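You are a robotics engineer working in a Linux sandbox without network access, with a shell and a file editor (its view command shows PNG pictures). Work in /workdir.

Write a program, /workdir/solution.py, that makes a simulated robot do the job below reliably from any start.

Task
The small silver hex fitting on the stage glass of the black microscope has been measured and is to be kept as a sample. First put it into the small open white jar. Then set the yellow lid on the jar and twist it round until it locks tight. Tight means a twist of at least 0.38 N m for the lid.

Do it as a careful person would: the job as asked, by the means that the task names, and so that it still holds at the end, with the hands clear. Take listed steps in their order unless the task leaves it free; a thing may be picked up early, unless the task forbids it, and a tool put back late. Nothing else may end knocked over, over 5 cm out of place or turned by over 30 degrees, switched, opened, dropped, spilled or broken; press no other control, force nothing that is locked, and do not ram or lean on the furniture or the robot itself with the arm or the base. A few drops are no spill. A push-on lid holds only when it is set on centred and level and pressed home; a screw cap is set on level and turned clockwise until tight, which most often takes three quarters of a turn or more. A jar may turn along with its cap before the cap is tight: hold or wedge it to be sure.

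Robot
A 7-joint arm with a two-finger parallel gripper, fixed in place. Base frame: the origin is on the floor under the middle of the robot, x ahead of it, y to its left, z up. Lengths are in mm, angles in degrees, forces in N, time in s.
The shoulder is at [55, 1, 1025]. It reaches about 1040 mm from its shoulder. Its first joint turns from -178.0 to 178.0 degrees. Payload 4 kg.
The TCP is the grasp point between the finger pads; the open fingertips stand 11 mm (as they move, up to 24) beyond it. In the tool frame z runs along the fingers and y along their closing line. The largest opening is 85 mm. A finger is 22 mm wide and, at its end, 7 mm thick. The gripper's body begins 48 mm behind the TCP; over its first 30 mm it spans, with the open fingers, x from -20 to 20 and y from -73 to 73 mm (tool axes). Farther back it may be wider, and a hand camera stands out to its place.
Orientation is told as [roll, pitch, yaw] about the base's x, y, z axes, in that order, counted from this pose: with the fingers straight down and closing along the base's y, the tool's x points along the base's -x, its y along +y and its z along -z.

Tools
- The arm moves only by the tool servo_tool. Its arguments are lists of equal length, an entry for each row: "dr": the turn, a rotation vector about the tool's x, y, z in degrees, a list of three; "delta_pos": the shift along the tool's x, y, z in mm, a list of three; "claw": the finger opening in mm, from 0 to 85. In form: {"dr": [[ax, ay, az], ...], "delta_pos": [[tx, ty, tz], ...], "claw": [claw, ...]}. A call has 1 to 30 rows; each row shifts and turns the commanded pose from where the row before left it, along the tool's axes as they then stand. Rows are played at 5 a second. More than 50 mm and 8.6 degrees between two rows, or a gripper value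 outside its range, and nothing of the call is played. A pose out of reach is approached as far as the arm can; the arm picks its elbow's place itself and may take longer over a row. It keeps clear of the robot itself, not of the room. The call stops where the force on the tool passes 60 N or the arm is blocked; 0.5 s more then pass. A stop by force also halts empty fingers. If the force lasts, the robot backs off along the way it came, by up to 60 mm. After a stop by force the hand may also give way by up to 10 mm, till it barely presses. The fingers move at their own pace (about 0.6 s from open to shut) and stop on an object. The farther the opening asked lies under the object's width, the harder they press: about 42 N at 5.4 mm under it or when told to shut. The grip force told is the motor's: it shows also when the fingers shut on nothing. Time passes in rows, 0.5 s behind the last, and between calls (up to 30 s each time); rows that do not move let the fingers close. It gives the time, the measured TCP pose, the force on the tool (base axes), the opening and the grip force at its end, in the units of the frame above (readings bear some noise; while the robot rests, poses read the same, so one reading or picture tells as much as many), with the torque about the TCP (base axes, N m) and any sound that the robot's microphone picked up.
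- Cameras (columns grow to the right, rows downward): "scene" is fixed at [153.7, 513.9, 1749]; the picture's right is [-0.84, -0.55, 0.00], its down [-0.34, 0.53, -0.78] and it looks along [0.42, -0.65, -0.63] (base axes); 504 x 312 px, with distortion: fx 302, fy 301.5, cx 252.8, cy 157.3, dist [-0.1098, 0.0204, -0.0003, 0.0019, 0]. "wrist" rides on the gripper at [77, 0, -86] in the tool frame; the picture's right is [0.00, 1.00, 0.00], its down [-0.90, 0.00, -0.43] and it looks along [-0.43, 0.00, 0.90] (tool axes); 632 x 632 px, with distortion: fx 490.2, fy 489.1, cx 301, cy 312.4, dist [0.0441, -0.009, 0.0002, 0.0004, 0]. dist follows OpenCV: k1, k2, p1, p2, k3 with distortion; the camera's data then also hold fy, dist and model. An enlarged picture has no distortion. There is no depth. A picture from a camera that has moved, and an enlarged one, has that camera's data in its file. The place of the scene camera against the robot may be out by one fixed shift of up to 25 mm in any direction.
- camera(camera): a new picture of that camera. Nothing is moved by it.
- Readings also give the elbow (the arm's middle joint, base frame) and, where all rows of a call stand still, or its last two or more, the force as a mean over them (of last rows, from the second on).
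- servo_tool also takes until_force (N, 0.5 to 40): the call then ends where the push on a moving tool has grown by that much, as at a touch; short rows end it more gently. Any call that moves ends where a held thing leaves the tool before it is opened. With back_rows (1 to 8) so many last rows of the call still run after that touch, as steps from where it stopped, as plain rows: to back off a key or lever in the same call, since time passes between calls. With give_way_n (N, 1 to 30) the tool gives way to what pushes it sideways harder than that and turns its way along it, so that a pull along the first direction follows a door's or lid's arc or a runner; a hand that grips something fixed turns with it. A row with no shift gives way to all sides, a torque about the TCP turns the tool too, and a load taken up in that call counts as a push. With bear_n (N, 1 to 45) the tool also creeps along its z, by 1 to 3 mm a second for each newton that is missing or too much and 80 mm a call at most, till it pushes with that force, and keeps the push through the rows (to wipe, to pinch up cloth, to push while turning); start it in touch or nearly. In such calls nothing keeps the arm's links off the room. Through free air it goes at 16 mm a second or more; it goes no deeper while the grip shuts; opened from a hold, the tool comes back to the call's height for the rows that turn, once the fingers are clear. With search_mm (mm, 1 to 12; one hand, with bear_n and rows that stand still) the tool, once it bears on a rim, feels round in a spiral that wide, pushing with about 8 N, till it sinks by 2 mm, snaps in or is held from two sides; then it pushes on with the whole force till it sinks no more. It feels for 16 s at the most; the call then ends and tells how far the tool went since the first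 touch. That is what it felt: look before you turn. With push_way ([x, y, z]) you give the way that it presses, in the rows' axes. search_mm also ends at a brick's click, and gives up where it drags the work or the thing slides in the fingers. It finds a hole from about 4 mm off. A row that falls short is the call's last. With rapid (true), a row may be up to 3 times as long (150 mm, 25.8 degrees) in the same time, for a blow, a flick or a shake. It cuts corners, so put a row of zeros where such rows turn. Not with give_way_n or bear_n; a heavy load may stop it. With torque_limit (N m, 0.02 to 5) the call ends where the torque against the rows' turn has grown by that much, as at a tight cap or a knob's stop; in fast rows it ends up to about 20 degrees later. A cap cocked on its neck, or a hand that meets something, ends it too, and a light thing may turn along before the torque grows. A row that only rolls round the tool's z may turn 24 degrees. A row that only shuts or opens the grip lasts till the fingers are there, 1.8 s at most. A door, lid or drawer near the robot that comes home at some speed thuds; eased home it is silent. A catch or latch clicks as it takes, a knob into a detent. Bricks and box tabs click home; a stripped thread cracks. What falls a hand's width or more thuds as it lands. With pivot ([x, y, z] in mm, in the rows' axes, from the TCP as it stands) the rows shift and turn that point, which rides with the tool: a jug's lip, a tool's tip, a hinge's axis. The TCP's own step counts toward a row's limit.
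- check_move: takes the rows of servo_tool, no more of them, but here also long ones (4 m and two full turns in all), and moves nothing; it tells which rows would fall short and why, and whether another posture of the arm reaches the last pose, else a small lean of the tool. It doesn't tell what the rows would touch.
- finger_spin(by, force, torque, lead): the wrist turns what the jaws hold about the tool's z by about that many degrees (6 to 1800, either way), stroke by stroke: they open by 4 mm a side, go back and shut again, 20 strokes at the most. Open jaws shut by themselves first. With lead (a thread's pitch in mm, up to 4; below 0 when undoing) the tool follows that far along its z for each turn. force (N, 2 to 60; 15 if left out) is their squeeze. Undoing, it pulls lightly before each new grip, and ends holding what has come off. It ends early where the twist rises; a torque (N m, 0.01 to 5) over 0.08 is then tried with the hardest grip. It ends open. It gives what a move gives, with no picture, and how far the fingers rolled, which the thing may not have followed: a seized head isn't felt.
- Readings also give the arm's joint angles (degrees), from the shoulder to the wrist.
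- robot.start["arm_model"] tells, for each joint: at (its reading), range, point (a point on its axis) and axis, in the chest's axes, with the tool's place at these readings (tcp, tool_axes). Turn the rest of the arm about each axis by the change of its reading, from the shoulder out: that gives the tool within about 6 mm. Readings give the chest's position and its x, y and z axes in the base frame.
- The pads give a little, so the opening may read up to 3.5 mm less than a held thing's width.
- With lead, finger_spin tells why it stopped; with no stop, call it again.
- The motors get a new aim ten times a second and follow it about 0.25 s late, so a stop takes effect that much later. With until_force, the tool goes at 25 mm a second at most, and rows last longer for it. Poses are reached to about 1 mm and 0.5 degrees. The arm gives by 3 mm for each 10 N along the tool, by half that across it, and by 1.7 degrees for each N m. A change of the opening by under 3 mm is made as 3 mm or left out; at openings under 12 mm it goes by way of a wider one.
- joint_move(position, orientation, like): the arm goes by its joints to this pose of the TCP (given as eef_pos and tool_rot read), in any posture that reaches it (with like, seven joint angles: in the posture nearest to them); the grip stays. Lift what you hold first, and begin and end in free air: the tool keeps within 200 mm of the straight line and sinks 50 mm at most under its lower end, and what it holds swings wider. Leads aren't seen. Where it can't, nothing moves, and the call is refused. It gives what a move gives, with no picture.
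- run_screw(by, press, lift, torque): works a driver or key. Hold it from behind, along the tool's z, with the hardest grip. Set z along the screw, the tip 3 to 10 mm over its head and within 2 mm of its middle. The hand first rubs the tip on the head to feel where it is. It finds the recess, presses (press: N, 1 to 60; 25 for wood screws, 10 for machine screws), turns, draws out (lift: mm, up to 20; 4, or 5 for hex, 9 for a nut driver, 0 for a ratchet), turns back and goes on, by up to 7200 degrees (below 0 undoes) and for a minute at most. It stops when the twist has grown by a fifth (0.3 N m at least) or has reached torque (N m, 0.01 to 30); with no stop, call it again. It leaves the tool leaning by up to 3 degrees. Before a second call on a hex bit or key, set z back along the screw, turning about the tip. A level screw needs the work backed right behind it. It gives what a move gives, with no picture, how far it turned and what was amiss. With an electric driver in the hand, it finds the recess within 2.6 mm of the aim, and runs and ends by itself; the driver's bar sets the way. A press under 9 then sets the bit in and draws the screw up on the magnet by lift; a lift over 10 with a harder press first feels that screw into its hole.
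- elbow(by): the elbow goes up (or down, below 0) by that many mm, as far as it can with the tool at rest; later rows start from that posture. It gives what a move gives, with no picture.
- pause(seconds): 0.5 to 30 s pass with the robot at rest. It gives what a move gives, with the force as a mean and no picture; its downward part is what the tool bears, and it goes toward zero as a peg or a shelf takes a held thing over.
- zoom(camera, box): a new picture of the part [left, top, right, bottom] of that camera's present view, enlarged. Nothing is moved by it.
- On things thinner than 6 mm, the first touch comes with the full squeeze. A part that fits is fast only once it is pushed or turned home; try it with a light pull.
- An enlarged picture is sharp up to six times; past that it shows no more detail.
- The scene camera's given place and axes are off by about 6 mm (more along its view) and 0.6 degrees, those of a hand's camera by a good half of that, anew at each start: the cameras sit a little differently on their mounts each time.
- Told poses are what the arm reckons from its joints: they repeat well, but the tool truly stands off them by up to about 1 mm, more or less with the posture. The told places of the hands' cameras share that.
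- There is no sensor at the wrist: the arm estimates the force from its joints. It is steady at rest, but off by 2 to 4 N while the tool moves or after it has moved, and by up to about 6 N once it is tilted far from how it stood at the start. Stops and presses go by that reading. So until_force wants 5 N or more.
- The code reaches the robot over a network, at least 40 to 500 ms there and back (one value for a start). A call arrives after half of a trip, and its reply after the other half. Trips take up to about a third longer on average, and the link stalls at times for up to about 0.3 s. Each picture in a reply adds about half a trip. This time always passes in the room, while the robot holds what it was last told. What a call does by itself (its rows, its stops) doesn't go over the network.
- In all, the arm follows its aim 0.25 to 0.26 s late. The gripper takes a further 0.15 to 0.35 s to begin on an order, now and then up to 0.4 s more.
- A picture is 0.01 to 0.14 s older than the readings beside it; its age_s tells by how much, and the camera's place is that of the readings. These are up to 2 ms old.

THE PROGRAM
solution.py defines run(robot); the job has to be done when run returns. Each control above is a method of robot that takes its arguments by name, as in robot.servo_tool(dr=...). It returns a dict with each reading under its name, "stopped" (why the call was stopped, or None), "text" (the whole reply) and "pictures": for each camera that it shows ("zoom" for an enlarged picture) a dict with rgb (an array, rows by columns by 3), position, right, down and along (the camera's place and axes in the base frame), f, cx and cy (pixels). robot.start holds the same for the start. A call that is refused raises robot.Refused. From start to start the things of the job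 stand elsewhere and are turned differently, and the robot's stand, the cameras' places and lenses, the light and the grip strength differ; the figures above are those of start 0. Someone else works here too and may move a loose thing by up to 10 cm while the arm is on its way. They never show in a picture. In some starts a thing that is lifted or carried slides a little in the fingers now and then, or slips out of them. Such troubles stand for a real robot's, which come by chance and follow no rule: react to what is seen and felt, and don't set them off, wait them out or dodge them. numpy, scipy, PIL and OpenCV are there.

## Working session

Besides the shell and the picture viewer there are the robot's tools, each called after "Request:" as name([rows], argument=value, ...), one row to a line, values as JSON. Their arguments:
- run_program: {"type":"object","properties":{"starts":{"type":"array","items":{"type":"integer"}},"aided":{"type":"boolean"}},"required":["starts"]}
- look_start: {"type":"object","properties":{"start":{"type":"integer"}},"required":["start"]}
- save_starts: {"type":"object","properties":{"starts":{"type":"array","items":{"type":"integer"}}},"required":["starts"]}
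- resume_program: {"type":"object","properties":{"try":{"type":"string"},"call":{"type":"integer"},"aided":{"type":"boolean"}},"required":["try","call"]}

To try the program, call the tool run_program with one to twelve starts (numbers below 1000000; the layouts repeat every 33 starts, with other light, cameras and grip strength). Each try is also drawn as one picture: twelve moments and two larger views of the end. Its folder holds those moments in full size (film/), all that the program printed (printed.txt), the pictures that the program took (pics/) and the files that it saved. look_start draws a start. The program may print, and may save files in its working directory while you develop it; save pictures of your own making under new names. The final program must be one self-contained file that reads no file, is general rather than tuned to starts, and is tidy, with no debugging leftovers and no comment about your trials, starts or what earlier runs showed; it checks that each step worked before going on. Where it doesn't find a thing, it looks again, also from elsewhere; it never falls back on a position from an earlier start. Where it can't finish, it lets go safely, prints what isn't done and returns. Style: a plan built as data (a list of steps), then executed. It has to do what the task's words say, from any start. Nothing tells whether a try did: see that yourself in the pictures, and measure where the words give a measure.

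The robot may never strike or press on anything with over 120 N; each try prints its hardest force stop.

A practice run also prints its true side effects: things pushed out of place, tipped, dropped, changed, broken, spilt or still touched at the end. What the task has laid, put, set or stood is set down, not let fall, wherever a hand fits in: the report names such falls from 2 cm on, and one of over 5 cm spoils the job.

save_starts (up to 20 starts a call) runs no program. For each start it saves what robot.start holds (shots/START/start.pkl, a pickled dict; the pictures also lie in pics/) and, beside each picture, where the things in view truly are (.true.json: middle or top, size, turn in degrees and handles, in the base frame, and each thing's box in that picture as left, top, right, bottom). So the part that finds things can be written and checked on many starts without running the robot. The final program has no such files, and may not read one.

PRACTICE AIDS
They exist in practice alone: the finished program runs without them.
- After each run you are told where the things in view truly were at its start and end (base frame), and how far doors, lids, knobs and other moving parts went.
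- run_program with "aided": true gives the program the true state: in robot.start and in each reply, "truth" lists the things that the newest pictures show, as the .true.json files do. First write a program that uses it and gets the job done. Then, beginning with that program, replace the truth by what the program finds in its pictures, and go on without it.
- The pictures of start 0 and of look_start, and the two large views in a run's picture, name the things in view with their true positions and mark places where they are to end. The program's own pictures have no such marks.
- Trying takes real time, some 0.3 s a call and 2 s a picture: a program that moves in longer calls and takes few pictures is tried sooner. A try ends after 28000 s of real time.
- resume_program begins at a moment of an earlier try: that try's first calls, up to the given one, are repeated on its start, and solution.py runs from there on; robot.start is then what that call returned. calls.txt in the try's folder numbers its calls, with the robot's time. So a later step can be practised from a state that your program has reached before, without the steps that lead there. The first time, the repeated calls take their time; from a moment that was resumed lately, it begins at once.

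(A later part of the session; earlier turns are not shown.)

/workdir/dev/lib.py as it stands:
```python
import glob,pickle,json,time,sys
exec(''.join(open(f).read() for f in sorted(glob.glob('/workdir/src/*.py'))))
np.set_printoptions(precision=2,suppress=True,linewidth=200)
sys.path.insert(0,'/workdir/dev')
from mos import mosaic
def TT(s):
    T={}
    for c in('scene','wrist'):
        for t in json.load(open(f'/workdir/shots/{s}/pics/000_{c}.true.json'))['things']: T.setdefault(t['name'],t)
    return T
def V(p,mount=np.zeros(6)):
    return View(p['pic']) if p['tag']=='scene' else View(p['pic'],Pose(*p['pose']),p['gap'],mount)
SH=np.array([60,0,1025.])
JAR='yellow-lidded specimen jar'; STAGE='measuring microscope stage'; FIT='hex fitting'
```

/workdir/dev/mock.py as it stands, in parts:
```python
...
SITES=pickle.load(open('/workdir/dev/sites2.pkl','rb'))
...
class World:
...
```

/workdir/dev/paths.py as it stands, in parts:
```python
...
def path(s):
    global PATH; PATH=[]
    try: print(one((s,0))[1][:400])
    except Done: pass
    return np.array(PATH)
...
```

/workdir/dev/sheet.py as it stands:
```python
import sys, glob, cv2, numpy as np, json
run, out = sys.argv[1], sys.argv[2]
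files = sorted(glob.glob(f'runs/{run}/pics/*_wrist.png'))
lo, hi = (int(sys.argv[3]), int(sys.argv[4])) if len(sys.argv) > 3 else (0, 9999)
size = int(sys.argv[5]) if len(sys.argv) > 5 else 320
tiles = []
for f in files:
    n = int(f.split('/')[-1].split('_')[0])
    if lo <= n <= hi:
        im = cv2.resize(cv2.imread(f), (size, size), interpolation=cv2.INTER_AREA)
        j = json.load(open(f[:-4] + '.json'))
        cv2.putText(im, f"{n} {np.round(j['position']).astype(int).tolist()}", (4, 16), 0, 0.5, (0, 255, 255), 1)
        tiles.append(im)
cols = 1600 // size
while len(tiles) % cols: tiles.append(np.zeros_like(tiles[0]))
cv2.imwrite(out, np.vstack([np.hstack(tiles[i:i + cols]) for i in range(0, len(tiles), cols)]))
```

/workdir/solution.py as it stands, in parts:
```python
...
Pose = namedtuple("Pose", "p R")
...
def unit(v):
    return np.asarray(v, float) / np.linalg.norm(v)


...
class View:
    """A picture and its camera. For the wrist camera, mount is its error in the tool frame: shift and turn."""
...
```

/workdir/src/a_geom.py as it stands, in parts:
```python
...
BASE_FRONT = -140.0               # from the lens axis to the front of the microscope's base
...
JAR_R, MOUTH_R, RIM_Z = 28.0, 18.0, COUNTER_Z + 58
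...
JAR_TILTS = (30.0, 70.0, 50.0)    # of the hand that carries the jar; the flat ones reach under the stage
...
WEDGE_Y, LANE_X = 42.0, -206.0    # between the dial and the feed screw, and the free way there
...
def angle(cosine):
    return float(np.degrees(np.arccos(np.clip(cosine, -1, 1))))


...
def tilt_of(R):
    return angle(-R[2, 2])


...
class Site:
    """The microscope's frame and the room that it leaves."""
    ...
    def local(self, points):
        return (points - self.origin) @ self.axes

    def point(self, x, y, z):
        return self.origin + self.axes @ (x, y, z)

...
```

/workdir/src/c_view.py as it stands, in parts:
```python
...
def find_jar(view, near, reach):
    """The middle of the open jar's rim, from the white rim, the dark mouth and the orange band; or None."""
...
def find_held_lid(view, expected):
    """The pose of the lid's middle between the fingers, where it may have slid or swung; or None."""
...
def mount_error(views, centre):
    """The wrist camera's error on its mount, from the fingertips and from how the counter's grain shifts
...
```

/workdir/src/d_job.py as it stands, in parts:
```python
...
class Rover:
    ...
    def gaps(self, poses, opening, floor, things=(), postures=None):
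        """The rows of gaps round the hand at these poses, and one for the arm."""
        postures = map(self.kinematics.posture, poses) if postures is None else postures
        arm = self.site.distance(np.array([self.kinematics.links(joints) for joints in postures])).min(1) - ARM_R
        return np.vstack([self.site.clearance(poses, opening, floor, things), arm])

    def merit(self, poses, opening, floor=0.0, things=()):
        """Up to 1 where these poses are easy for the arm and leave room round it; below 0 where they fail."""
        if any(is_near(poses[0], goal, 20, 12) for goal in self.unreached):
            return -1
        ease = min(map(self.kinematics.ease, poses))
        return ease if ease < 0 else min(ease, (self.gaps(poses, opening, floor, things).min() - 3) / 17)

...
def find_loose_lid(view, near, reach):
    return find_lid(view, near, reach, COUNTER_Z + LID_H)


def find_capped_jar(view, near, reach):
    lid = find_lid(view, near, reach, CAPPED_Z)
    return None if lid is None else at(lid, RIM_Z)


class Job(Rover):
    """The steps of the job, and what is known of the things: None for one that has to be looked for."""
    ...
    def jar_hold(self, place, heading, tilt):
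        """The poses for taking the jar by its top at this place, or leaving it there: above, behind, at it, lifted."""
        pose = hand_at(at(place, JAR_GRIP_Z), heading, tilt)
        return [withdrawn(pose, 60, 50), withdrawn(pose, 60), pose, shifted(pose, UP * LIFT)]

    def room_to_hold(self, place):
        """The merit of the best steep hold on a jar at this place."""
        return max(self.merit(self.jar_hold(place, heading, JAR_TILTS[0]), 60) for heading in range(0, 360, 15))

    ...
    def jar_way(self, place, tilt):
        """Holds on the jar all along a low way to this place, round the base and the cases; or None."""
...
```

View /workdir/dev/s306.png

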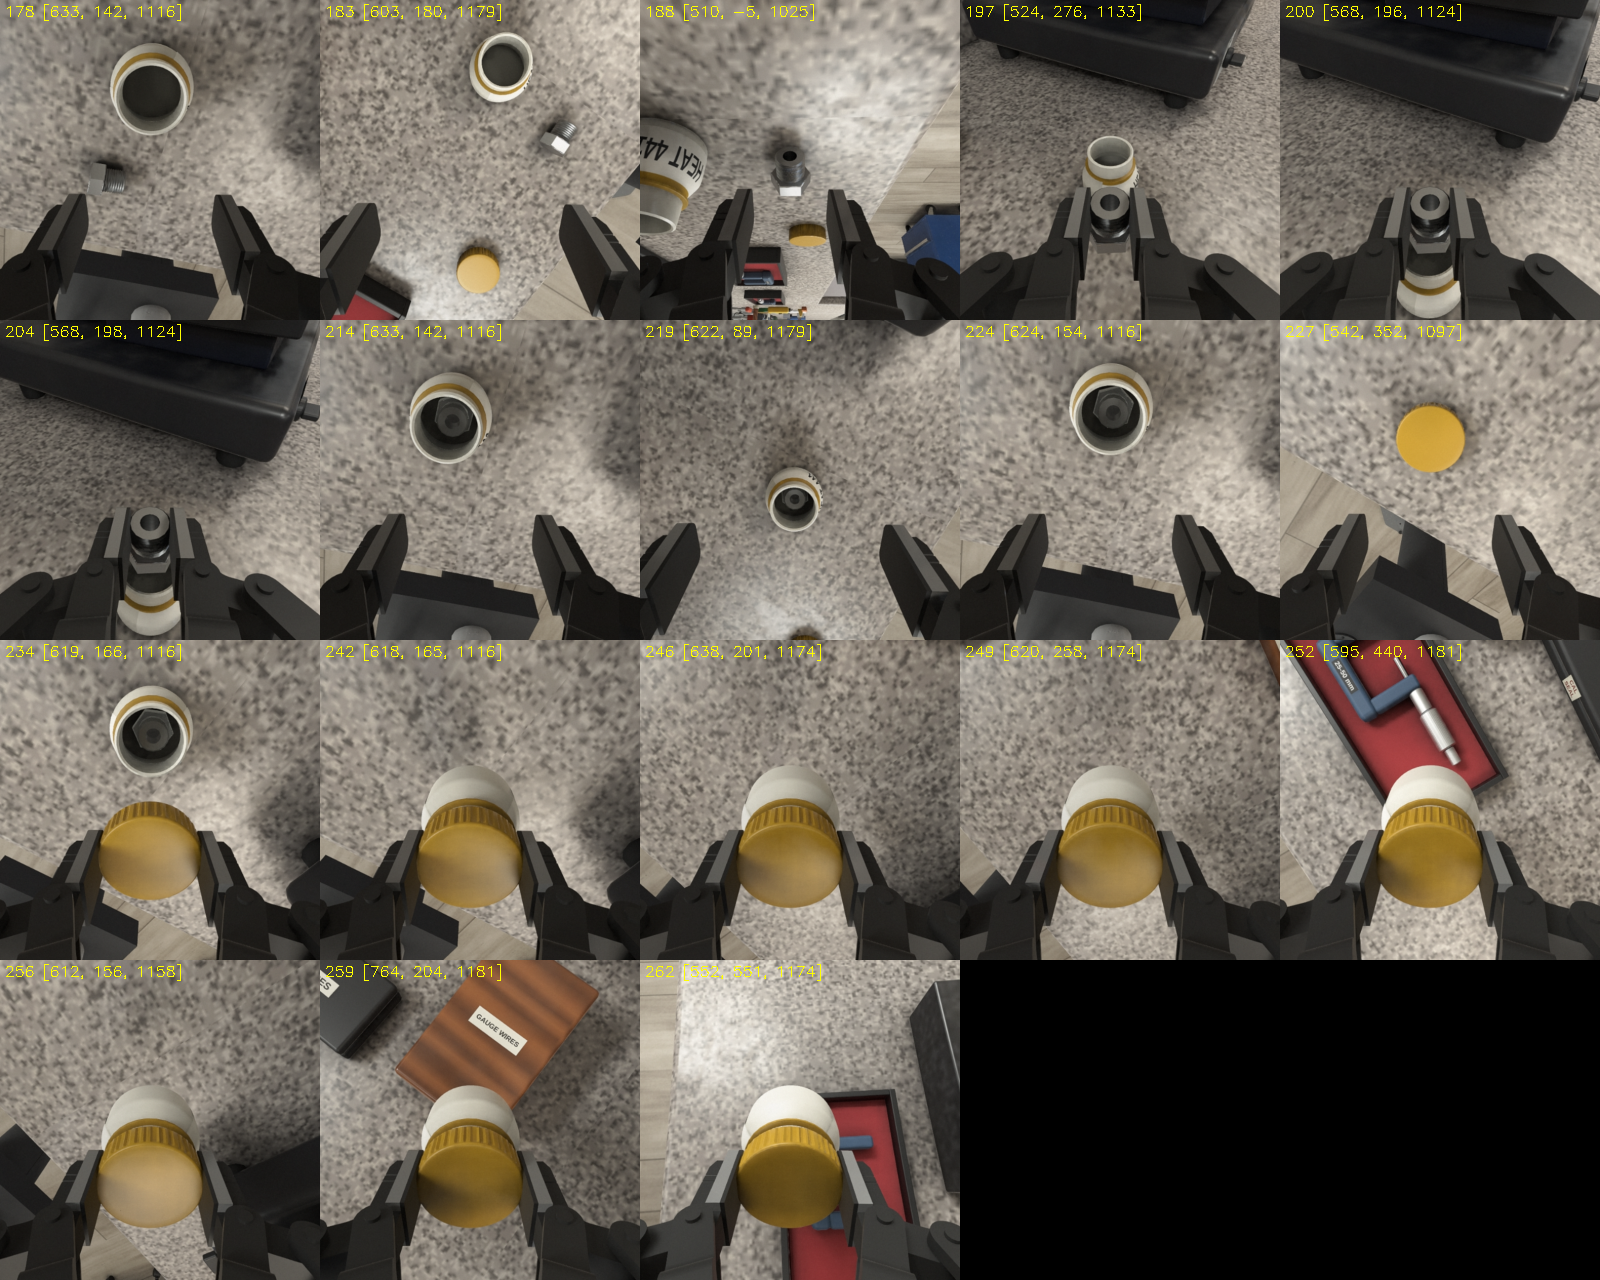

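View /workdir/dev/s309.png

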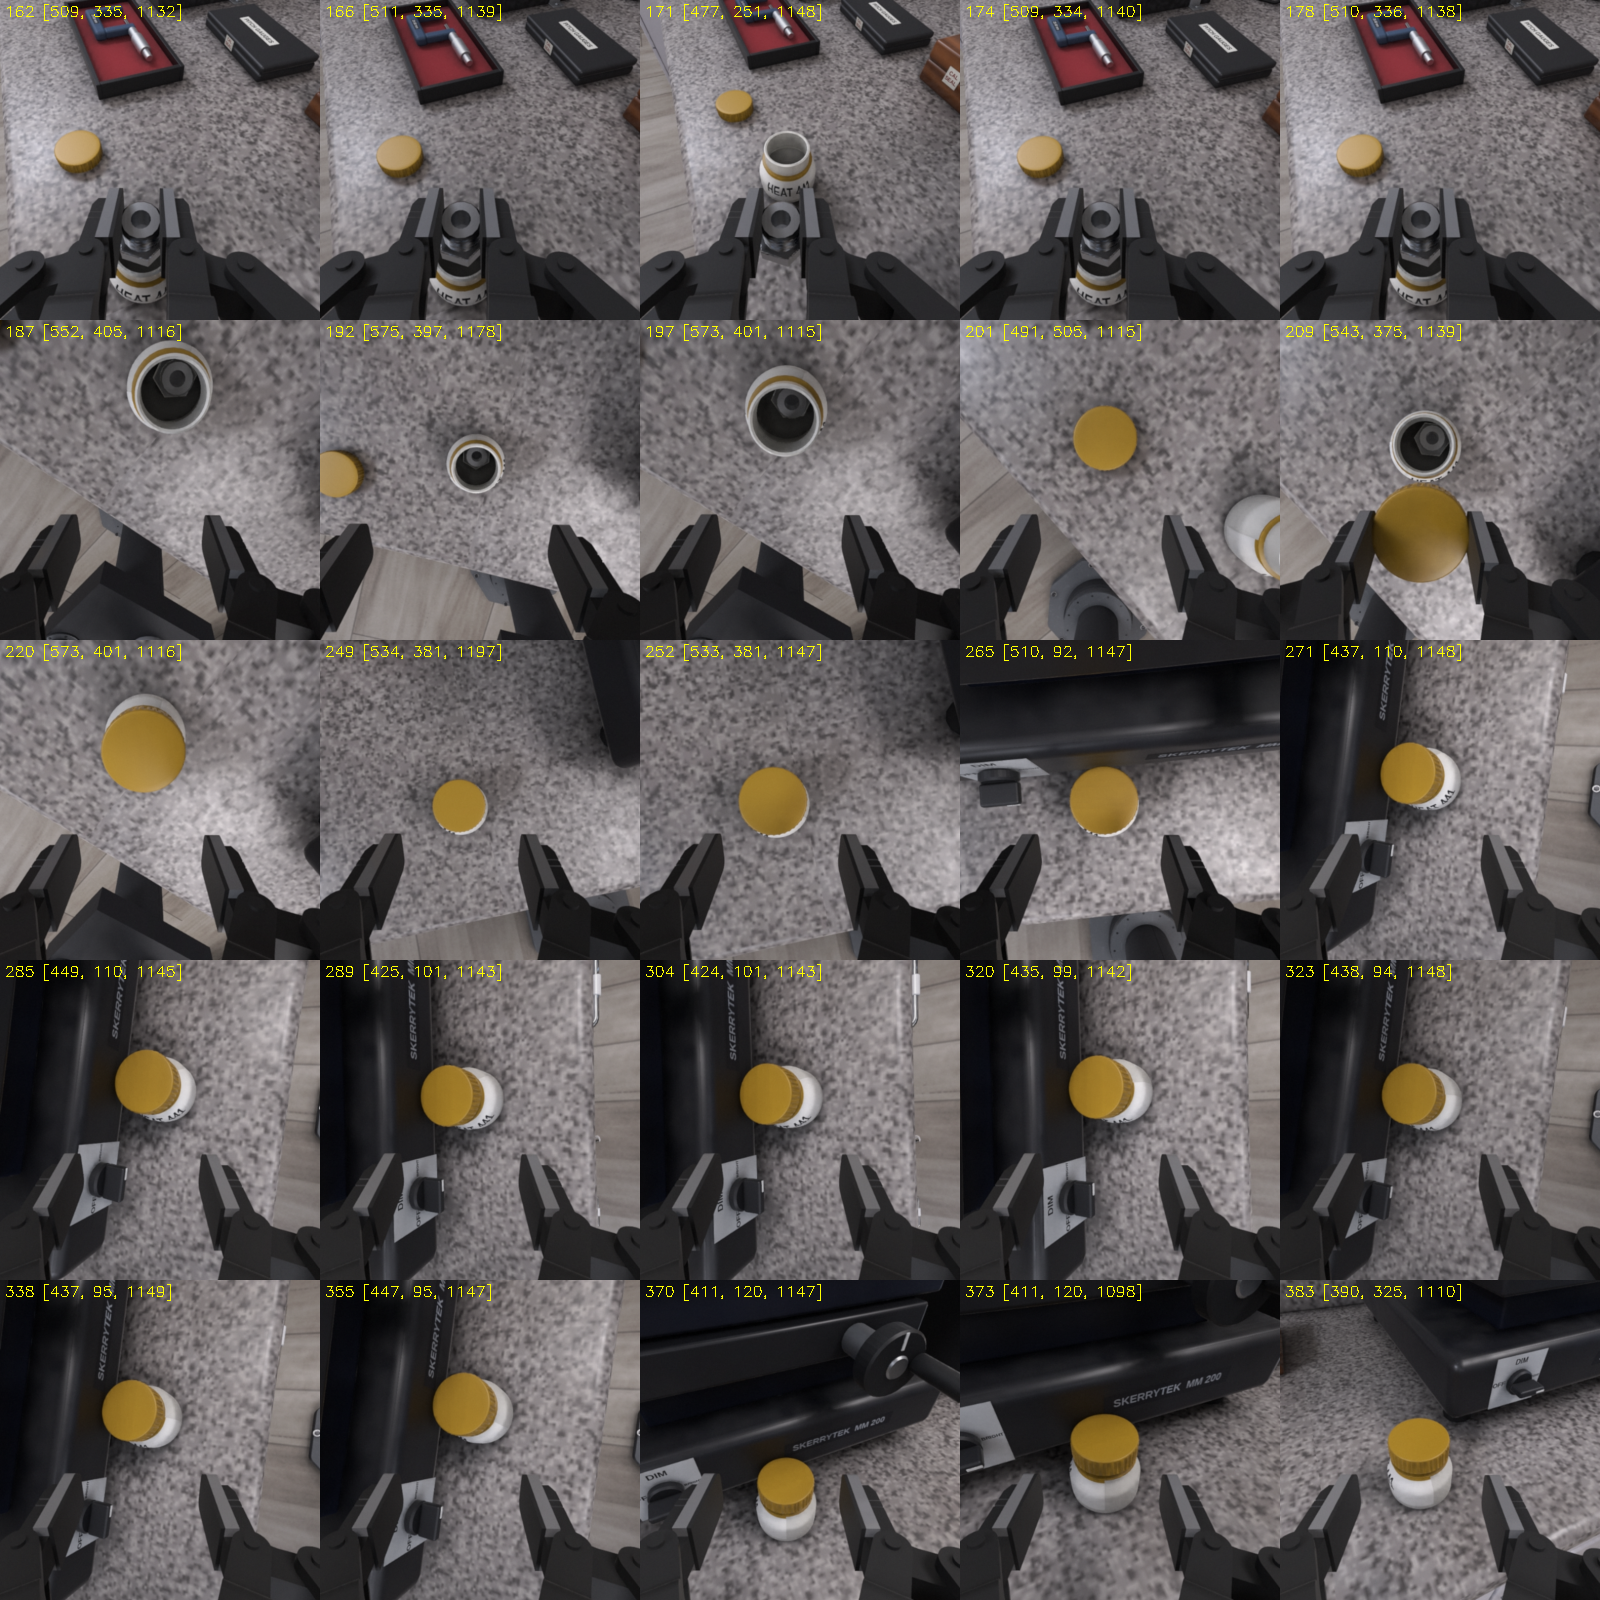

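```bash
cd /workdir; python dev/sheet.py 102_start297 dev/s297.png 50 135; cat > dev/replay.py <<'E'
import sys, glob, json, cv2, numpy as np, pickle, types
sys.path.insert(0, '/workdir')
import importlib.util
def load(path='/workdir/solution.py'):
    spec = importlib.util.spec_from_file_location('S', path); S = importlib.util.module_from_spec(spec); spec.loader.exec_module(S); return S
def view(S, run, n, gap=85, mount=np.zeros(6)):
    f = f'/workdir/runs/{run}/pics/{n:03d}_wrist'
    j = json.load(open(f + '.json')); j['rgb'] = cv2.imread(f + '.png')[..., ::-1].copy()
    C = np.column_stack([j['right'], j['down'], j['along']])
    al = S.unit([-0.43, 0, 0.90]); T = np.column_stack([[0, 1, 0], np.cross(al, [0, 1, 0]), al])
    U, _, V = np.linalg.svd(C @ T.T); R = U @ V
    return S.View(j, S.Pose(np.array(j['position']) - R @ S.CAMERA, R), gap, mount)
def numbers(run):
    return sorted(int(f.split('/')[-1].split('_')[0]) for f in glob.glob(f'/workdir/runs/{run}/pics/*_wrist.png'))
E
cat dev/mock.py; sed -n 1,60p dev/injar.py
```

```text
# mock.py [starts] [seed]: the plan on a kinematic stand-in; tells setbacks and the least clearances
exec(open('/workdir/dev/lib.py').read())
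import io,traceback
from multiprocessing import Pool
SITES=pickle.load(open('/workdir/dev/sites2.pkl','rb'))
LAY=pickle.load(open('/workdir/dev/layouts.pkl','rb'))
GRAY=np.full((632,632,3),100,np.uint8)
class Refused(Exception): pass
class World:
    Refused=Refused
    def __init__(w,s,seed):
        w.start=dict(pickle.load(open(f'/workdir/shots/{s}/start.pkl','rb'))); w.K=Kinematics(w.start)
        w.site=Site(*SITES[s]); w.rng=np.random.default_rng(seed*100+s); w.seed=seed
        w.th={'jar':Pose(at(LAY[s]['jar'],RIM_Z),np.eye(3)),'lid':Pose(at(LAY[s]['lid'],COUNTER_Z+7.5),np.eye(3)),'fitting':Pose(at(LAY[s]['fit'],GLASS_Z+15),np.eye(3))}
        w.home=w.th['jar'].p; w.filled=w.capped=False; w.held=None; w.gap=85.; w.q=np.array(w.start['joint angles'],float); w.pose=w.K.pose(w.q)
        w.low=(999,''); w.link=(999,''); w.short=[]; w.n=0; w.moved=None; w.first=True
        w.event=w.rng.integers(25,130) if 0<seed<100 else -1; w.drop=seed>=100
    def reaches(w,pose):
        q=w.K.posture(pose); return q[3]>12 and np.all(q>w.K.limits[:,0])and np.all(q<w.K.limits[:,1])
    def where(w): return next(f.name for f in traceback.extract_stack()[::-1] if f.name in vars(Job) and f.name!='grasp_fitting')
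    def visit(w,pose,q=None,free=False):
        if w.held: w.th[w.held]=moved_with(pose,w.pose,w.th[w.held])
        w.pose=pose; w.q=w.K.posture(pose) if q is None else q
        if w.first: return
        c=w.site.clearance([pose],max(1,round(w.gap/5)*5),COUNTER_Z-6).min()
        if c<w.low[0]: w.low=(round(c),w.where())
        P=w.K.links(w.q); c=w.site.distance(P).min()-65; P=P[5:]
        over=w.site.local(P)[:,0]>COUNTER_EDGE-60
        if over.any(): c=min(c,(P[over,2]-65-CLUTTER_Z).min()+30)
        if c<w.link[0]: w.link=(round(c),w.where())
        if not w.reaches(pose) and w.where() not in w.short: w.short.append(w.where())
    def reply(w,stopped=None):
        w.n+=1
        if w.n>=w.event>0 and not w.moved: w.shove()
        return {'eef_pos':w.pose.p.tolist(),'tool_rot':Rotation.from_matrix(w.pose.R@TOOL_AT_ZERO).as_euler('xyz',degrees=True).tolist(),'joint angles':w.q.tolist(),'wrist_force':[0,0,0],'ft_torque':[0,0,0],'finger_gap':w.gap,'stopped':stopped}
    def shove(w):
        name=w.rng.choice(['jar','jar','lid','fitting'])
        if name==w.held or name=='lid' and w.capped or name=='fitting' and w.filled or np.linalg.norm(w.th[name].p-w.pose.p)<130: return
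        p=w.th[name].p+toward(w.rng.uniform(0,360))*w.rng.uniform(40,100); x,y,z=w.site.local(p)
        if name=='fitting':
            if z>1000 and (abs(x)>100 or abs(y)>190): return
        elif x<COUNTER_EDGE+30 or x>60 or y>480 or w.site.distance(at(p,950))<30 or any(apart(p,t.p)<60 for k,t in w.th.items() if k!=name and k!='fitting' and not w.capped): return
        w.th[name]=Pose(p,w.th[name].R); w.moved=f'{name}->{x:.0f},{y:.0f}'
        if name=='jar': w.home=None
    def blocked(w,pose):
        if not w.held: return w.gap<5 and w.capped and (pose.p+pose.R[:,2]*FINGERTIP)[2]<CAPPED_Z-1.5
        t=moved_with(pose,w.pose,w.th[w.held]).p
        if w.held=='jar': x,y,_=w.site.local(t); return t[2]<RIM_Z-.5 or y<170 and x>BASE_FRONT-JAR_R+.5
        if w.held=='lid': return t[2]<(970 if apart(t,w.th['jar'].p)<5 else COUNTER_Z+7)
        return t[2]<w.site.below(t)[2]+(12 if is_lying(w.th['fitting']) else 15)
    def servo_tool(w,dr,delta_pos,claw,until_force=None,**kw):
        for r,d in zip(dr,delta_pos):
            assert np.linalg.norm(d)<=50 and (np.linalg.norm(r)<=8.6 or np.linalg.norm(r[:2])<.1 and abs(r[2])<=24)
            pose=Pose(w.pose.p+w.pose.R@d,w.pose.R@turned(r))
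            if until_force and w.blocked(pose): return w.reply('touch')
            w.visit(pose)
            if w.drop and w.held=='fitting' and w.where()=='bottle_fitting' and w.rng.random()<.12:
                w.drop=False; t=w.th['fitting'].p
                for _ in range(200):
                    p=w.site.below(t+at(w.rng.normal(0,40,2),0)); x,y,z=w.site.local(p)
                    if w.seed>=200: p=at(w.th['jar'].p+toward(w.rng.uniform(0,360))*w.rng.uniform(42,62),COUNTER_Z); x,y,z=w.site.local(p)
                    if x>COUNTER_EDGE+15 and w.site.distance(p+UP*16)>15 and min(apart(p,w.th[k].p) for k in ('jar','lid'))>41: break
                tilt=w.rng.choice([0,99,99,99,180]); w.th['fitting']=Pose(p+UP*RESTS[tilt],turned(UP*w.rng.uniform(0,360))@turned((0,tilt,0))@turned(UP*30))
                w.held=None; w.gap=0; w.moved=f'drop {x:.0f},{y:.0f},{z:.0f} t{tilt} h{wrap(bearing(w.th["fitting"].R[:,2])-w.site.yaw):.0f}'
                return w.reply('left the tool')
        c=claw[-1]
        if w.held and c>w.gap:
            t=w.th[w.held].p
            if w.held=='fitting' and apart(t,w.th['jar'].p)<5: w.filled=True
            if w.held=='fitting' and not w.filled: f=w.th['fitting']; tl=min(RESTS,key=lambda k:abs(k-angle(f.R[2,2]))); w.th['fitting']=Pose(w.site.below(t)+UP*RESTS[tl],turned(UP*bearing(f.R[:,2]+f.R[:,0]/99))@turned((0,tl,0))@turned(UP*30))
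            if w.held=='lid' and apart(t,w.th['jar'].p)<5: w.capped=True
            if w.held=='jar': w.th['jar']=Pose(at(t,RIM_Z),np.eye(3))
            w.held=None
        if not w.held:
            old,w.gap=w.gap,c
            for name,width,off in (('jar',47 if w.capped else 41,0),('lid',47,0),('fitting',20,6)):
                if name=='lid' and w.capped or name=='fitting' and w.filled: continue
                if c<width<old and np.linalg.norm(w.th[name].p+w.th[name].R[:,2]*off-w.pose.p-w.pose.R[:,2]*15)<(22 if off else 9): w.held,w.gap=name,width
        return w.reply()
    def joint_move(w,position,orientation,like):
        if np.linalg.norm(w.K.links(np.array(like))[:,:2]-MAST,axis=1).min()<112: raise Refused('mast')
        for q in np.linspace(w.q,like,15): w.visit(w.K.pose(q),q)
        w.visit(Pose(np.array(position),Rotation.from_euler('xyz',orientation,degrees=True).as_matrix()@TOOL_AT_ZERO)); w.first=False
        return w.reply()
    def check_move(w,dr,delta_pos,claw):
        pose=w.pose
        for r,d in zip(dr,delta_pos):
            pose=Pose(pose.p+pose.R@d,pose.R@turned(r))
            if not w.K.reaches(pose): return {'would fall short':1}
        return {}
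    def camera(w,camera):
        R=w.pose.R; a=R@unit(CAMERA_AIM)
        return {'pictures':{'wrist':dict(rgb=GRAY,position=w.pose.p+R@CAMERA,right=R[:,1],down=np.cross(a,R[:,1]),along=a,f=490,cx=301,cy=312)}}
    def sees(w,view,p,r,least=.5):
        P=p+circle(r,12); ok=np.isfinite(view.sample(view.light,P))&((P-view.position)@view.axes[:,2]>0)
        ok&=(w.site.distance(np.linspace(P+UP*3,view.position,40)).min(0)>0)
        if r==5:
            Q=np.linspace(p+circle(14,12),view.position,60); d=np.linalg.norm((Q-w.th['jar'].p)[...,:2],axis=-1)
            if (((d<JAR_R)&(Q[...,2]<RIM_Z-18))|((d<21)&(Q[...,2]<RIM_Z))).any(0).mean()>.15: return False
        return ok.mean()>=least
def one(a):
    s,seed=a; w=World(s,seed); G=globals()
    def near(p,q,reach): return np.abs(p-q)[:2].max()<reach+4
    G['find_glass']=lambda v,sh: w.site if w.sees(v,at(w.site.origin,GLASS_Z),75,.8) else None
    G['fit_glass']=lambda *a: None
    G['mount_error']=lambda vs,c: np.zeros(6) if len(vs)>2 else None
    G['find_jar']=lambda v,n,r: w.th['jar'].p if not w.capped and near(w.th['jar'].p,n,r) and w.sees(v,w.th['jar'].p,20,.4) else None
    def lid(v,n,r,top):
        p=at(w.th['jar'].p,CAPPED_Z-7.5) if w.capped else w.th['lid'].p
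        return p if abs(p[2]+7.5-top)<5 and near(p,n,r) and w.sees(v,p,20) else None
    G['find_lid']=lid
    G['find_fitting']=lambda v,n,r,*a: w.th['fitting'] if not w.filled and abs(w.th['fitting'].p[2]-15-n[2])<5 and near(w.th['fitting'].p,n,r) and w.sees(v,w.th['fitting'].p+UP*5,5) else None
    G['pick_out_fitting']=lambda v,P: w.th['fitting'] if len(P) and not w.filled and np.linalg.norm(P+UP*14-w.th['fitting'].p,axis=1).min()<12 and w.sees(v,w.th['fitting'].p+UP*5,5) else None
    G['find_held_lid']=lambda v,e: e
    G['find_jar_below']=lambda v,rim: w.th['jar'].p if apart(rim,w.th['jar'].p)<8 else None; G['find_held_fitting']=lambda v,e: e
    G['jar_is_filled']=lambda v,rim: w.filled
    Job.twist=lambda j,t: .5
    out=io.StringIO(); t=time.process_time()
    with contextlib.redirect_stdout(out):
        try: run(w)
        except Exception: traceback.print_exc(file=out)
    L=[l for l in out.getvalue().split('\n') if l and not l.startswith('The lid bore')]; ok=L[-1].startswith('The fitting is in')
    off=0 if w.home is None else apart(w.home,w.th['jar'].p)
    c=Counter(L[:-1] if ok else L)
    bad=not ok or len(L)>1+2*bool(w.moved) or off>45 or w.low[0]<3 or w.link[0]<10 or bool(w.short)
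    return bad,f"{s}/{seed} {'ok' if ok else 'FAIL'} n{w.n} {time.process_time()-t:.0f}s off{off:.0f} hand{w.low} link{w.link} {w.short or ''} {w.moved or ''} "+' | '.join(f'{v}x {k[:110]}' for k,v in c.items())
if __name__=='__main__':
    S=eval(sys.argv[1]) if len(sys.argv)>1 else range(33); seeds=eval(sys.argv[2]) if len(sys.argv)>2 else [0]
    with Pool() as p: R=p.map(one,[(s,k) for k in seeds for s in S],1)
    for l in [l for bad,l in R if bad or len(sys.argv)>3][:14]: print(l[:330])
    print(sum(b for b,_ in R),'bad of',len(R))
import sys,glob,json,numpy as np
from PIL import Image,ImageDraw
tiles=[]
for d in sorted(glob.glob(f'runs/{sys.argv[1]}_start*')):
    c=[]
    for j in sorted(glob.glob(d+'/pics/*_wrist.json')):
        m=json.load(open(j))
        if abs(m['position'][2]-1116)<5 and abs(m['along'][2]+0.90)<0.02: c.append(j)
    print(d,[x.split('/')[-1][:3] for x in c])
    for j in c:
        im=Image.open(j.replace('.json','.png')).convert('RGB')
        im=im.crop((150,0,490,340)).resize((200,200)); ImageDraw.Draw(im).text((4,4),d.split('start')[-1]+' '+j.split('/')[-1][:3],fill=(255,0,0)); tiles.append(im)
n=7
W=Image.new('RGB',(200*n,200*((len(tiles)+n-1)//n)))
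for k,t in enumerate(tiles): W.paste(t,(200*(k%n),200*(k//n)))
W.save(f'dev/injar_{sys.argv[1]}.png')
```

View /workdir/dev/s297.png

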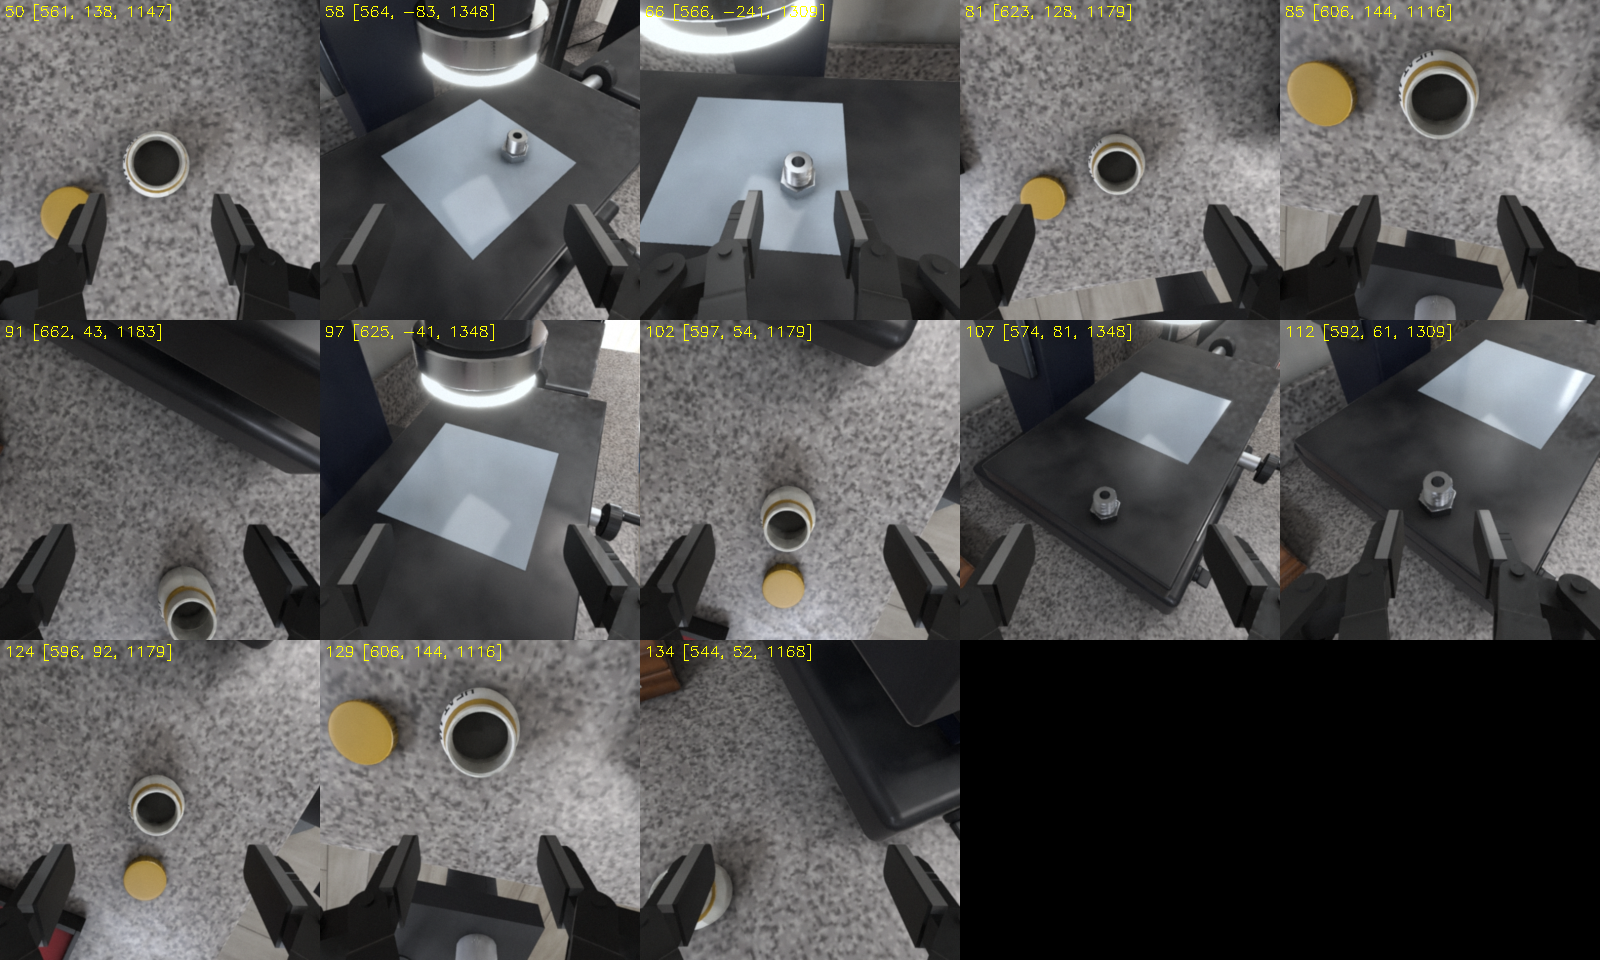

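```bash
cd /workdir; cat > dev/q1.py <<'E'
exec(open('/workdir/dev/replay.py').read())
S = load(); np.set_printoptions(precision=1, suppress=True)
run = '102_start306'
site = S.Site((690, -200), 0)
views = [view(S, run, n) for n in (13, 17, 21, 25, 29)]
mount = S.mount_error(views, site.point(-110, 400, 914)); print('mount', mount)
v = view(S, run, 227, 62, mount); lid = S.find_loose_lid(v, np.array([500, 322, 921.]), 20); print('lid', lid, 'hand', v.hand.p, S.tilt_of(v.hand.R))
v = view(S, run, 224, 62, mount); print('jar', S.find_jar(v, np.array([640, 180, 972.]), 60), v.hand.p)
for n in (234, 242, 246):
    v = view(S, run, n, 46, mount)
    for d in (8, 11, 14):
        exp = S.Pose(v.hand.p + d * v.hand.R[:, 2], np.eye(3))
        got = S.find_held_lid(v, exp)
        print(n, 'hand', v.hand.p, S.tilt_of(v.hand.R), 'd', d, None if got is None else ((got.p - v.hand.p) @ v.hand.R, S.angle(got.R[2, 2])))
    print('jar', S.find_jar(v, np.array([640, 180, 972.]), 60))
E
python dev/q1.py; cat > dev/q2.py <<'E'
exec(open('/workdir/dev/mock.py').read().split("if __name__")[0])
def probe(s):
    w = World(s, 0); j = Job(w); j.site = w.site; out = []
    for y in (30, 22, 15, 8, 0, 55):
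        j.jar = j.site.point(BASE_FRONT - JAR_R, y, RIM_Z)
        ok = [t for t in JAR_TILTS if j.jar_way(j.site.point(BASE_FRONT - JAR_R, WEDGE_Y, RIM_Z), t)][:1]
        out.append(f'{y}:{ok} r{j.room_to_hold(j.jar):.2f}')
    return f'{s} {w.site.origin[:2].round()} {w.site.yaw:.0f} ' + ' '.join(out)
with Pool() as p: print('\n'.join(p.map(probe, [12, 0, 1, 2, 3, 14], 1)))
E
timeout 200 python dev/q2.py
```

```text
mount [-2.   1.2  4.9  0.2  0.1 -0.3]
lid [499.  320.7 921.5] hand [ 479.8  306.4 1011.5] 0.12996445240903165
jar [593.2 146.7 972. ] [ 549.9  134.1 1029.9]
234 hand [ 557.4  120.8 1029.3] 0.5496854053427972 d 8 (array([ 0.4,  0. , 15. ]), 0.0)
234 hand [ 557.4  120.8 1029.3] 0.5496854053427972 d 11 (array([ 0.4, -0. , 15. ]), 0.0)
234 hand [ 557.4  120.8 1029.3] 0.5496854053427972 d 14 (array([ 0.4,  0. , 15. ]), 0.0)
jar None
242 hand [ 556.8  120.  1029. ] 0.4721667860669197 d 8 (array([ 5.4, -0. ,  7. ]), 1.9999883565345795)
242 hand [ 556.8  120.  1029. ] 0.4721667860669197 d 11 (array([5. , 0. , 7.8]), 3.9999767059721267)
242 hand [ 556.8  120.  1029. ] 0.4721667860669197 d 14 (array([5. , 0. , 7.8]), 3.9999767059721267)
jar None
246 hand [ 599.4  154.5 1075.4] 10.188070028152342 d 8 (array([4.4, 0. , 9. ]), 1.9999913280865156)
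246 hand [ 599.4  154.5 1075.4] 10.188070028152342 d 11 (array([ 4.4, -0. ,  9. ]), 1.9999913280865156)
246 hand [ 599.4  154.5 1075.4] 10.188070028152342 d 14 (array([4.4, 0. , 9. ]), 1.9999913280865156)
jar None
12 [690.  49.] 0 30:[30.0] r-0.01 22:[50.0] r-0.18 15:[50.0] r-0.18 8:[50.0] r-0.18 0:[50.0] r-0.16 55:[] r-0.06
0 [ 690. -201.] 0 30:[30.0] r-0.01 22:[70.0] r-0.18 15:[] r-0.18 8:[] r-0.18 0:[] r-0.18 55:[70.0] r-0.06
1 [630. 275.] 45 30:[30.0] r-0.01 22:[70.0] r-0.18 15:[50.0] r-0.18 8:[] r-0.18 0:[] r-0.18 55:[70.0] r-0.06
2 [ 381. -736.] -45 30:[30.0] r-0.01 22:[70.0] r-0.03 15:[70.0] r-0.12 8:[70.0] r-0.18 0:[70.0] r-0.18 55:[70.0] r-0.06
3 [ 589. -152.] 0 30:[30.0] r-0.00 22:[] r-0.18 15:[] r-0.18 8:[] r-0.18 0:[] r-0.01 55:[] r-0.02
14 [ 590. -351.] 0 30:[30.0] r-0.01 22:[70.0] r-0.18 15:[70.0] r-0.08 8:[70.0] r-0.18 0:[70.0] r-0.18 55:[70.0] r-0.06
```

```bash
cd /workdir; cat > dev/q3.py <<'E'
exec(open('/workdir/dev/replay.py').read())
S = load(); np.set_printoptions(precision=1, suppress=True)
run = '102_start309'
site = S.Site((690, 49), 0)
for ns in ((13, 17, 21, 25, 29), (17, 21, 25, 29, 33), (21,25,29,33,37), (25,29,33,37,41), (29,33,37,41,45)):
    views = [view(S, run, n) for n in ns]
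    print(ns, [round(S.tilt_of(v.hand.R)) for v in views], S.mount_error(views, site.point(-110, 400, 914)))
mount = S.mount_error([view(S, run, n) for n in (25,29,33,37,41)], site.point(-110, 400, 914))
for n in (265, 271, 285, 289, 304, 320, 323, 338, 355, 370, 373):
    print(n, site.local(S.find_capped_jar(view(S, run, n, 60, mount), site.point(-168, 42, 972), 40)))
E
python dev/q3.py; cat > dev/q2.py <<'E'
exec(open('/workdir/dev/mock.py').read().split("if __name__")[0])
seen = {}
for s in range(33): seen.setdefault((tuple((SITES[s][0][:2] / 10).round()), round(SITES[s][1] / 5)), s)
print(len(seen), 'sites')
def probe(s):
    w = World(s, 0); j = Job(w); j.site = w.site; out = []
    for y in (5, 15, 22, 30, 42, 50, 55, 62):
        p = j.site.point(BASE_FRONT - JAR_R, y, RIM_Z)
        m = {t: max(j.merit(j.jar_hold(p, j.site.yaw + h, t), 60) for h in range(-96, 97, 6)) for t in (20, 30, 40, 50, 60, 70)}
        out.append(f'{y}:' + ''.join(str(t // 10) if v > 0 else '.' for t, v in m.items()))
    return f'{s:2} ' + ' '.join(out) + f' {w.site.origin[:2].round()} {w.site.yaw:.0f} '
with Pool() as p: print('\n'.join(p.map(probe, list(seen.values()), 1)))
E
timeout 400 python dev/q2.py
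```

```text
(13, 17, 21, 25, 29) [65, 65, 65, 65, 65] None
(17, 21, 25, 29, 33) [65, 65, 65, 65, 66] None
(21, 25, 29, 33, 37) [65, 65, 65, 66, 50] None
(25, 29, 33, 37, 41) [65, 65, 66, 50, 35] None
(29, 33, 37, 41, 45) [65, 66, 50, 35, 20] [ 0.5  4.7  2.7 -0.1 -0.1 -0.6]
21 sites
 0 5:...... 15:....6. 22:....67 30:.345.7 42:.34567 50:.34567 55:.....7 62:....67 [ 690. -201.] 0 
 1 5:...... 15:...5.. 22:...5.7 30:.345.7 42:.34567 50:.34567 55:.....7 62:....67 [630. 275.] 45 
 2 5:....67 15:...567 22:....67 30:.34567 42:.34567 50:.34567 55:.....7 62:....67 [ 381. -736.] -45 
 3 5:...... 15:...... 22:...... 30:.3.... 42:.3.... 50:.34... 55:...... 62:...... [ 589. -152.] 0 
 4 5:....67 15:...567 22:...567 30:.34567 42:.34567 50:.34567 55:.....7 62:....67 [ 740. -251.] 0 
 7 5:...... 15:...5.. 22:...5.. 30:.345.. 42:.345.. 50:.345.. 55:...... 62:...... [590.  49.] 0 
 8 5:...567 15:...567 22:...567 30:.34567 42:.34567 50:.34567 55:.....7 62:....67 [ 690. -301.] 0 
10 5:....6. 15:...567 22:...567 30:.34567 42:.34567 50:.34567 55:.....7 62:....67 [ 690. -251.] 0 
11 5:...56. 15:...567 22:...567 30:.34567 42:.34567 50:.34567 55:.....7 62:....67 [ 640. -251.] 0 
12 5:...56. 15:...567 22:...567 30:.34567 42:.3456. 50:.3456. 55:...... 62:...... [690.  49.] 0 
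14 5:...567 15:...567 22:...567 30:.34567 42:.34567 50:.34567 55:.....7 62:....67 [ 590. -351.] 0 
17 5:....6. 15:...567 22:...567 30:.34567 42:.34567 50:.34567 55:.....7 62:....67 [ 345. -630.] -45 
19 5:....67 15:....67 22:....67 30:.34.67 42:.34567 50:.34567 55:.....7 62:....67 [ 446. -739.] -45 
20 5:...567 15:...567 22:...567 30:.34567 42:.34567 50:.34567 55:.....7 62:....67 [807.  28.] 45 
21 5:...567 15:...567 22:...567 30:.34567 42:.34567 50:.34567 55:.....7 62:....67 [665. 169.] 45 
22 5:...567 15:...567 22:...567 30:.34567 42:.34567 50:.34567 55:.....7 62:....67 [454. 488.] 90 
24 5:...567 15:...567 22:...567 30:.34567 42:.34567 50:.34567 55:.....7 62:....67 [ 640. -301.] 0 
25 5:...567 15:...567 22:...567 30:.34567 42:.34567 50:.34567 55:.....7 62:....67 [ 303. -717.] -45 
28 5:....6. 15:....67 22:....67 30:.34567 42:.34567 50:.34567 55:.....7 62:....67 [ 740. -201.] 0 
29 5:...567 15:...567 22:...567 30:.34567 42:.34567 50:.34567 55:.....7 62:....67 [736.  28.] 45 
31 5:...... 15:...... 22:.....7 30:.34..7 42:.345.7 50:.34567 55:.....7 62:....67 [ 640. -201.] 0 
Traceback (most recent call last):
  File "/workdir/dev/q3.py", line 10, in <module>
    print(n, site.local(S.find_capped_jar(view(S, run, n, 60, mount), site.point(-168, 42, 972), 40)))
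                                          ~~~~^^^^^^^^^^^^^^^^^^^^^^
  File "<string>", line 12, in view
  File "/workdir/solution.py", line 448, in __init__
    self.remount(mount)
    ~~~~~~~~~~~~^^^^^^^
  File "/workdir/solution.py", line 464, in remount
    self.position = self.position + self.hand.R @ mount[:3]
                                                  ~~~~~^^^^
TypeError: 'NoneType' object is not subscriptable
```

```bash
cd /workdir; cat > dev/q3.py <<'E'
exec(open('/workdir/dev/replay.py').read())
from multiprocessing import Pool
S = load(); np.set_printoptions(precision=0, suppress=True)
SITES=pickle.load(open('/workdir/dev/sites2.pkl','rb'))
def one(run):
    site = S.Site(*SITES[int(run.split('start')[1]) % 33]); out = []
    for n in numbers(run)[8:]:
        j = json.load(open(f'/workdir/runs/{run}/pics/{n:03d}_wrist.json')); x, y, z = site.local(np.array(j['position']))
        if z < 1160 and -40 < y < 130 and x < -150:
            p = S.find_capped_jar(view(S, run, n, 60), site.point(-168, 42, 972), 40)
            if p is not None: out.append('%.0f,%.0f' % tuple(site.local(p)[:2] - (-168, 0)))
    return run + ' ' + ' '.join(out)
runs = sorted(d.split('/')[-1] for k in ('099', '100', '102') for d in glob.glob(f'/workdir/runs/{k}_start*'))
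with Pool() as p: print('\n'.join(p.map(one, runs, 1)))
E
timeout 300 python dev/q3.py; cat > dev/q4.py <<'E'
exec(open('/workdir/dev/mock.py').read().split("if __name__")[0])
np.set_printoptions(precision=1, suppress=True, linewidth=200)
w = World(3, 0); j = Job(w); j.site = w.site
for op in (60, 54):
  for y in (5, 15, 22, 30, 42, 55, 62):
    p = j.site.point(BASE_FRONT - JAR_R, y, RIM_Z)
    best = []
    for t in (15, 20, 25, 30, 35, 40, 45):
        for h in range(-60, 61, 4):
            hold = j.jar_hold(p, j.site.yaw + h, t); g = j.gaps(hold, op, 0); e = min(map(j.kinematics.ease, hold))
            if e > 0: best.append((round(g.min(), 1), round(e, 2), t, h, g.min(0)))
    print(op, y, max(best, key=lambda b: b[0]))
E
timeout 200 python dev/q4.py
```

```text
099_start231 -1,46 4,47 2,46 3,47 4,47 3,47 3,48 -2,47
099_start235 1,46 6,41 5,38 6,38 6,39 6,39 7,38 3,43
099_start237 -0,43 3,43 4,43 4,43 3,43 3,43 3,44 -1,43
099_start240 6,44 4,40 4,40 4,41 4,42 4,41 5,43 5,47
099_start243 
099_start245 3,42 2,39 3,38 3,38 2,38 2,38 2,40 3,43
099_start248 1,46 -2,47 -1,44 -1,44 -1,43 -2,42 -1,38 -0,36 -0,36 -2,31 0,27 -2,27
099_start251 3,42 1,41 1,38 1,37 1,37 1,37 2,35 2,35 1,34 2,35
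099_start254 1,43 2,44 2,43 2,43 3,44 3,43 1,44 -1,43
099_start257 2,41 -1,43 -1,42 -1,42 -1,43 -1,43 -2,46 2,43
099_start259 0,42 0,44 -1,43 -0,43 -0,43 -0,44 1,43 1,41
099_start263 7,41 0,40 -1,38 -1,38 -1,39 -1,39 -2,39 5,40
100_start264 2,45 5,42 4,38 5,39 5,40 4,40 5,41 3,46
100_start265 5,41 3,35 3,34 2,34 4,36 4,36 2,38 7,43
100_start267 2,39 -1,44 -0,43 -0,43 -1,43 -1,43 -1,44 1,39
100_start271 5,43 2,40 2,36 2,36 2,36 2,36 3,37 6,41
100_start272 3,42 1,40 2,38 2,38 2,34 2,31 2,31 2,31 4,32
100_start273 6,47 4,41 5,40 5,40 5,42 5,42 5,43 5,49
100_start276 1,43 4,44 3,39 3,39 2,33 1,34 3,28 4,28 3,28 4,25 3,26 -1,22 -1,22 0,22
100_start277 6,41 1,38 1,38 1,37 1,38 0,38 -1,37 4,39
100_start283 3,50 3,51 2,50 2,49 3,50 3,50 1,50 1,48
100_start285 -3,43 1,48 1,47 1,47 1,47 1,47 1,49 -4,43
100_start286 6,44 3,44 1,44 1,43 1,44 1,44 1,45 5,44
100_start295 3,46 7,41 6,39 7,40 7,39 8,40 7,39 5,45
102_start297 
102_start298 
102_start299 
102_start300 4,41 1,39 1,37 1,37 2,38 2,37 2,38 6,40
102_start301 1,42 -1,42 -5,38 -5,38 -0,38 -1,38 -1,39 2,38
102_start302 0,43 -1,46 -1,44 -1,44 -1,33 -1,33 0,29 -1,24 1,20 -1,20 -3,42 -2,46 -0,46 1,43
102_start303 2,42 -2,45 -1,44 -1,43 -2,44 -1,44 -1,44 4,42
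102_start305 -2,41 -3,48 -4,47 -4,47 -3,44 -3,41 -4,41 -3,41 -3,35 -4,30 -3,23 -6,23
102_start306 
102_start307 2,40 1,44 1,41 1,42 -3,41 -3,41 1,41 -1,39
102_start309 1,48 11,44 9,34 11,35 10,32 12,27 10,27 10,25 11,22 5,27 4,26
102_start311 4,44 2,43 2,45 1,44 2,46 2,46 2,48 4,48
60 5 (np.float64(0.0), 1, 15, -60, array([0., 0., 0., 0.]))
60 15 (np.float64(0.2), np.float64(0.05), 40, -28, array([27.6, 29.8,  0.2,  0.2]))
60 22 (np.float64(2.0), np.float64(0.18), 35, -24, array([28. , 25.2,  2. ,  2. ]))
60 30 (np.float64(4.8), np.float64(0.16), 35, -16, array([17.2, 22.8,  5.8,  4.8]))
60 42 (np.float64(10.1), np.float64(0.64), 30, -4, array([16. , 12.2, 10.3, 10.1]))
60 55 (np.float64(2.6), np.float64(0.82), 25, -8, array([38.2, 27.3,  2.6,  2.6]))
60 62 (np.float64(2.4), np.float64(0.36), 45, 20, array([15.1,  6.8,  2.4,  2.4]))
54 5 (np.float64(0.0), 1, 15, -60, array([0., 0., 0., 0.]))
54 15 (np.float64(0.9), np.float64(0.05), 40, -28, array([29.9, 31.3,  0.9,  0.9]))
54 22 (np.float64(2.6), np.float64(0.18), 35, -24, array([28.8, 26.5,  2.6,  2.6]))
54 30 (np.float64(6.0), np.float64(0.16), 35, -16, array([17.2, 24.3,  6.8,  6. ]))
54 42 (np.float64(10.5), np.float64(0.74), 30, 0, array([15.7, 10.5, 10.5, 10.5]))
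54 55 (np.float64(5.2), np.float64(0.86), 25, -4, array([36. , 26. ,  5.2,  5.2]))
54 62 (np.float64(2.8), np.float64(0.8), 40, 24, array([9.5, 2.8, 2.8, 2.8]))
```

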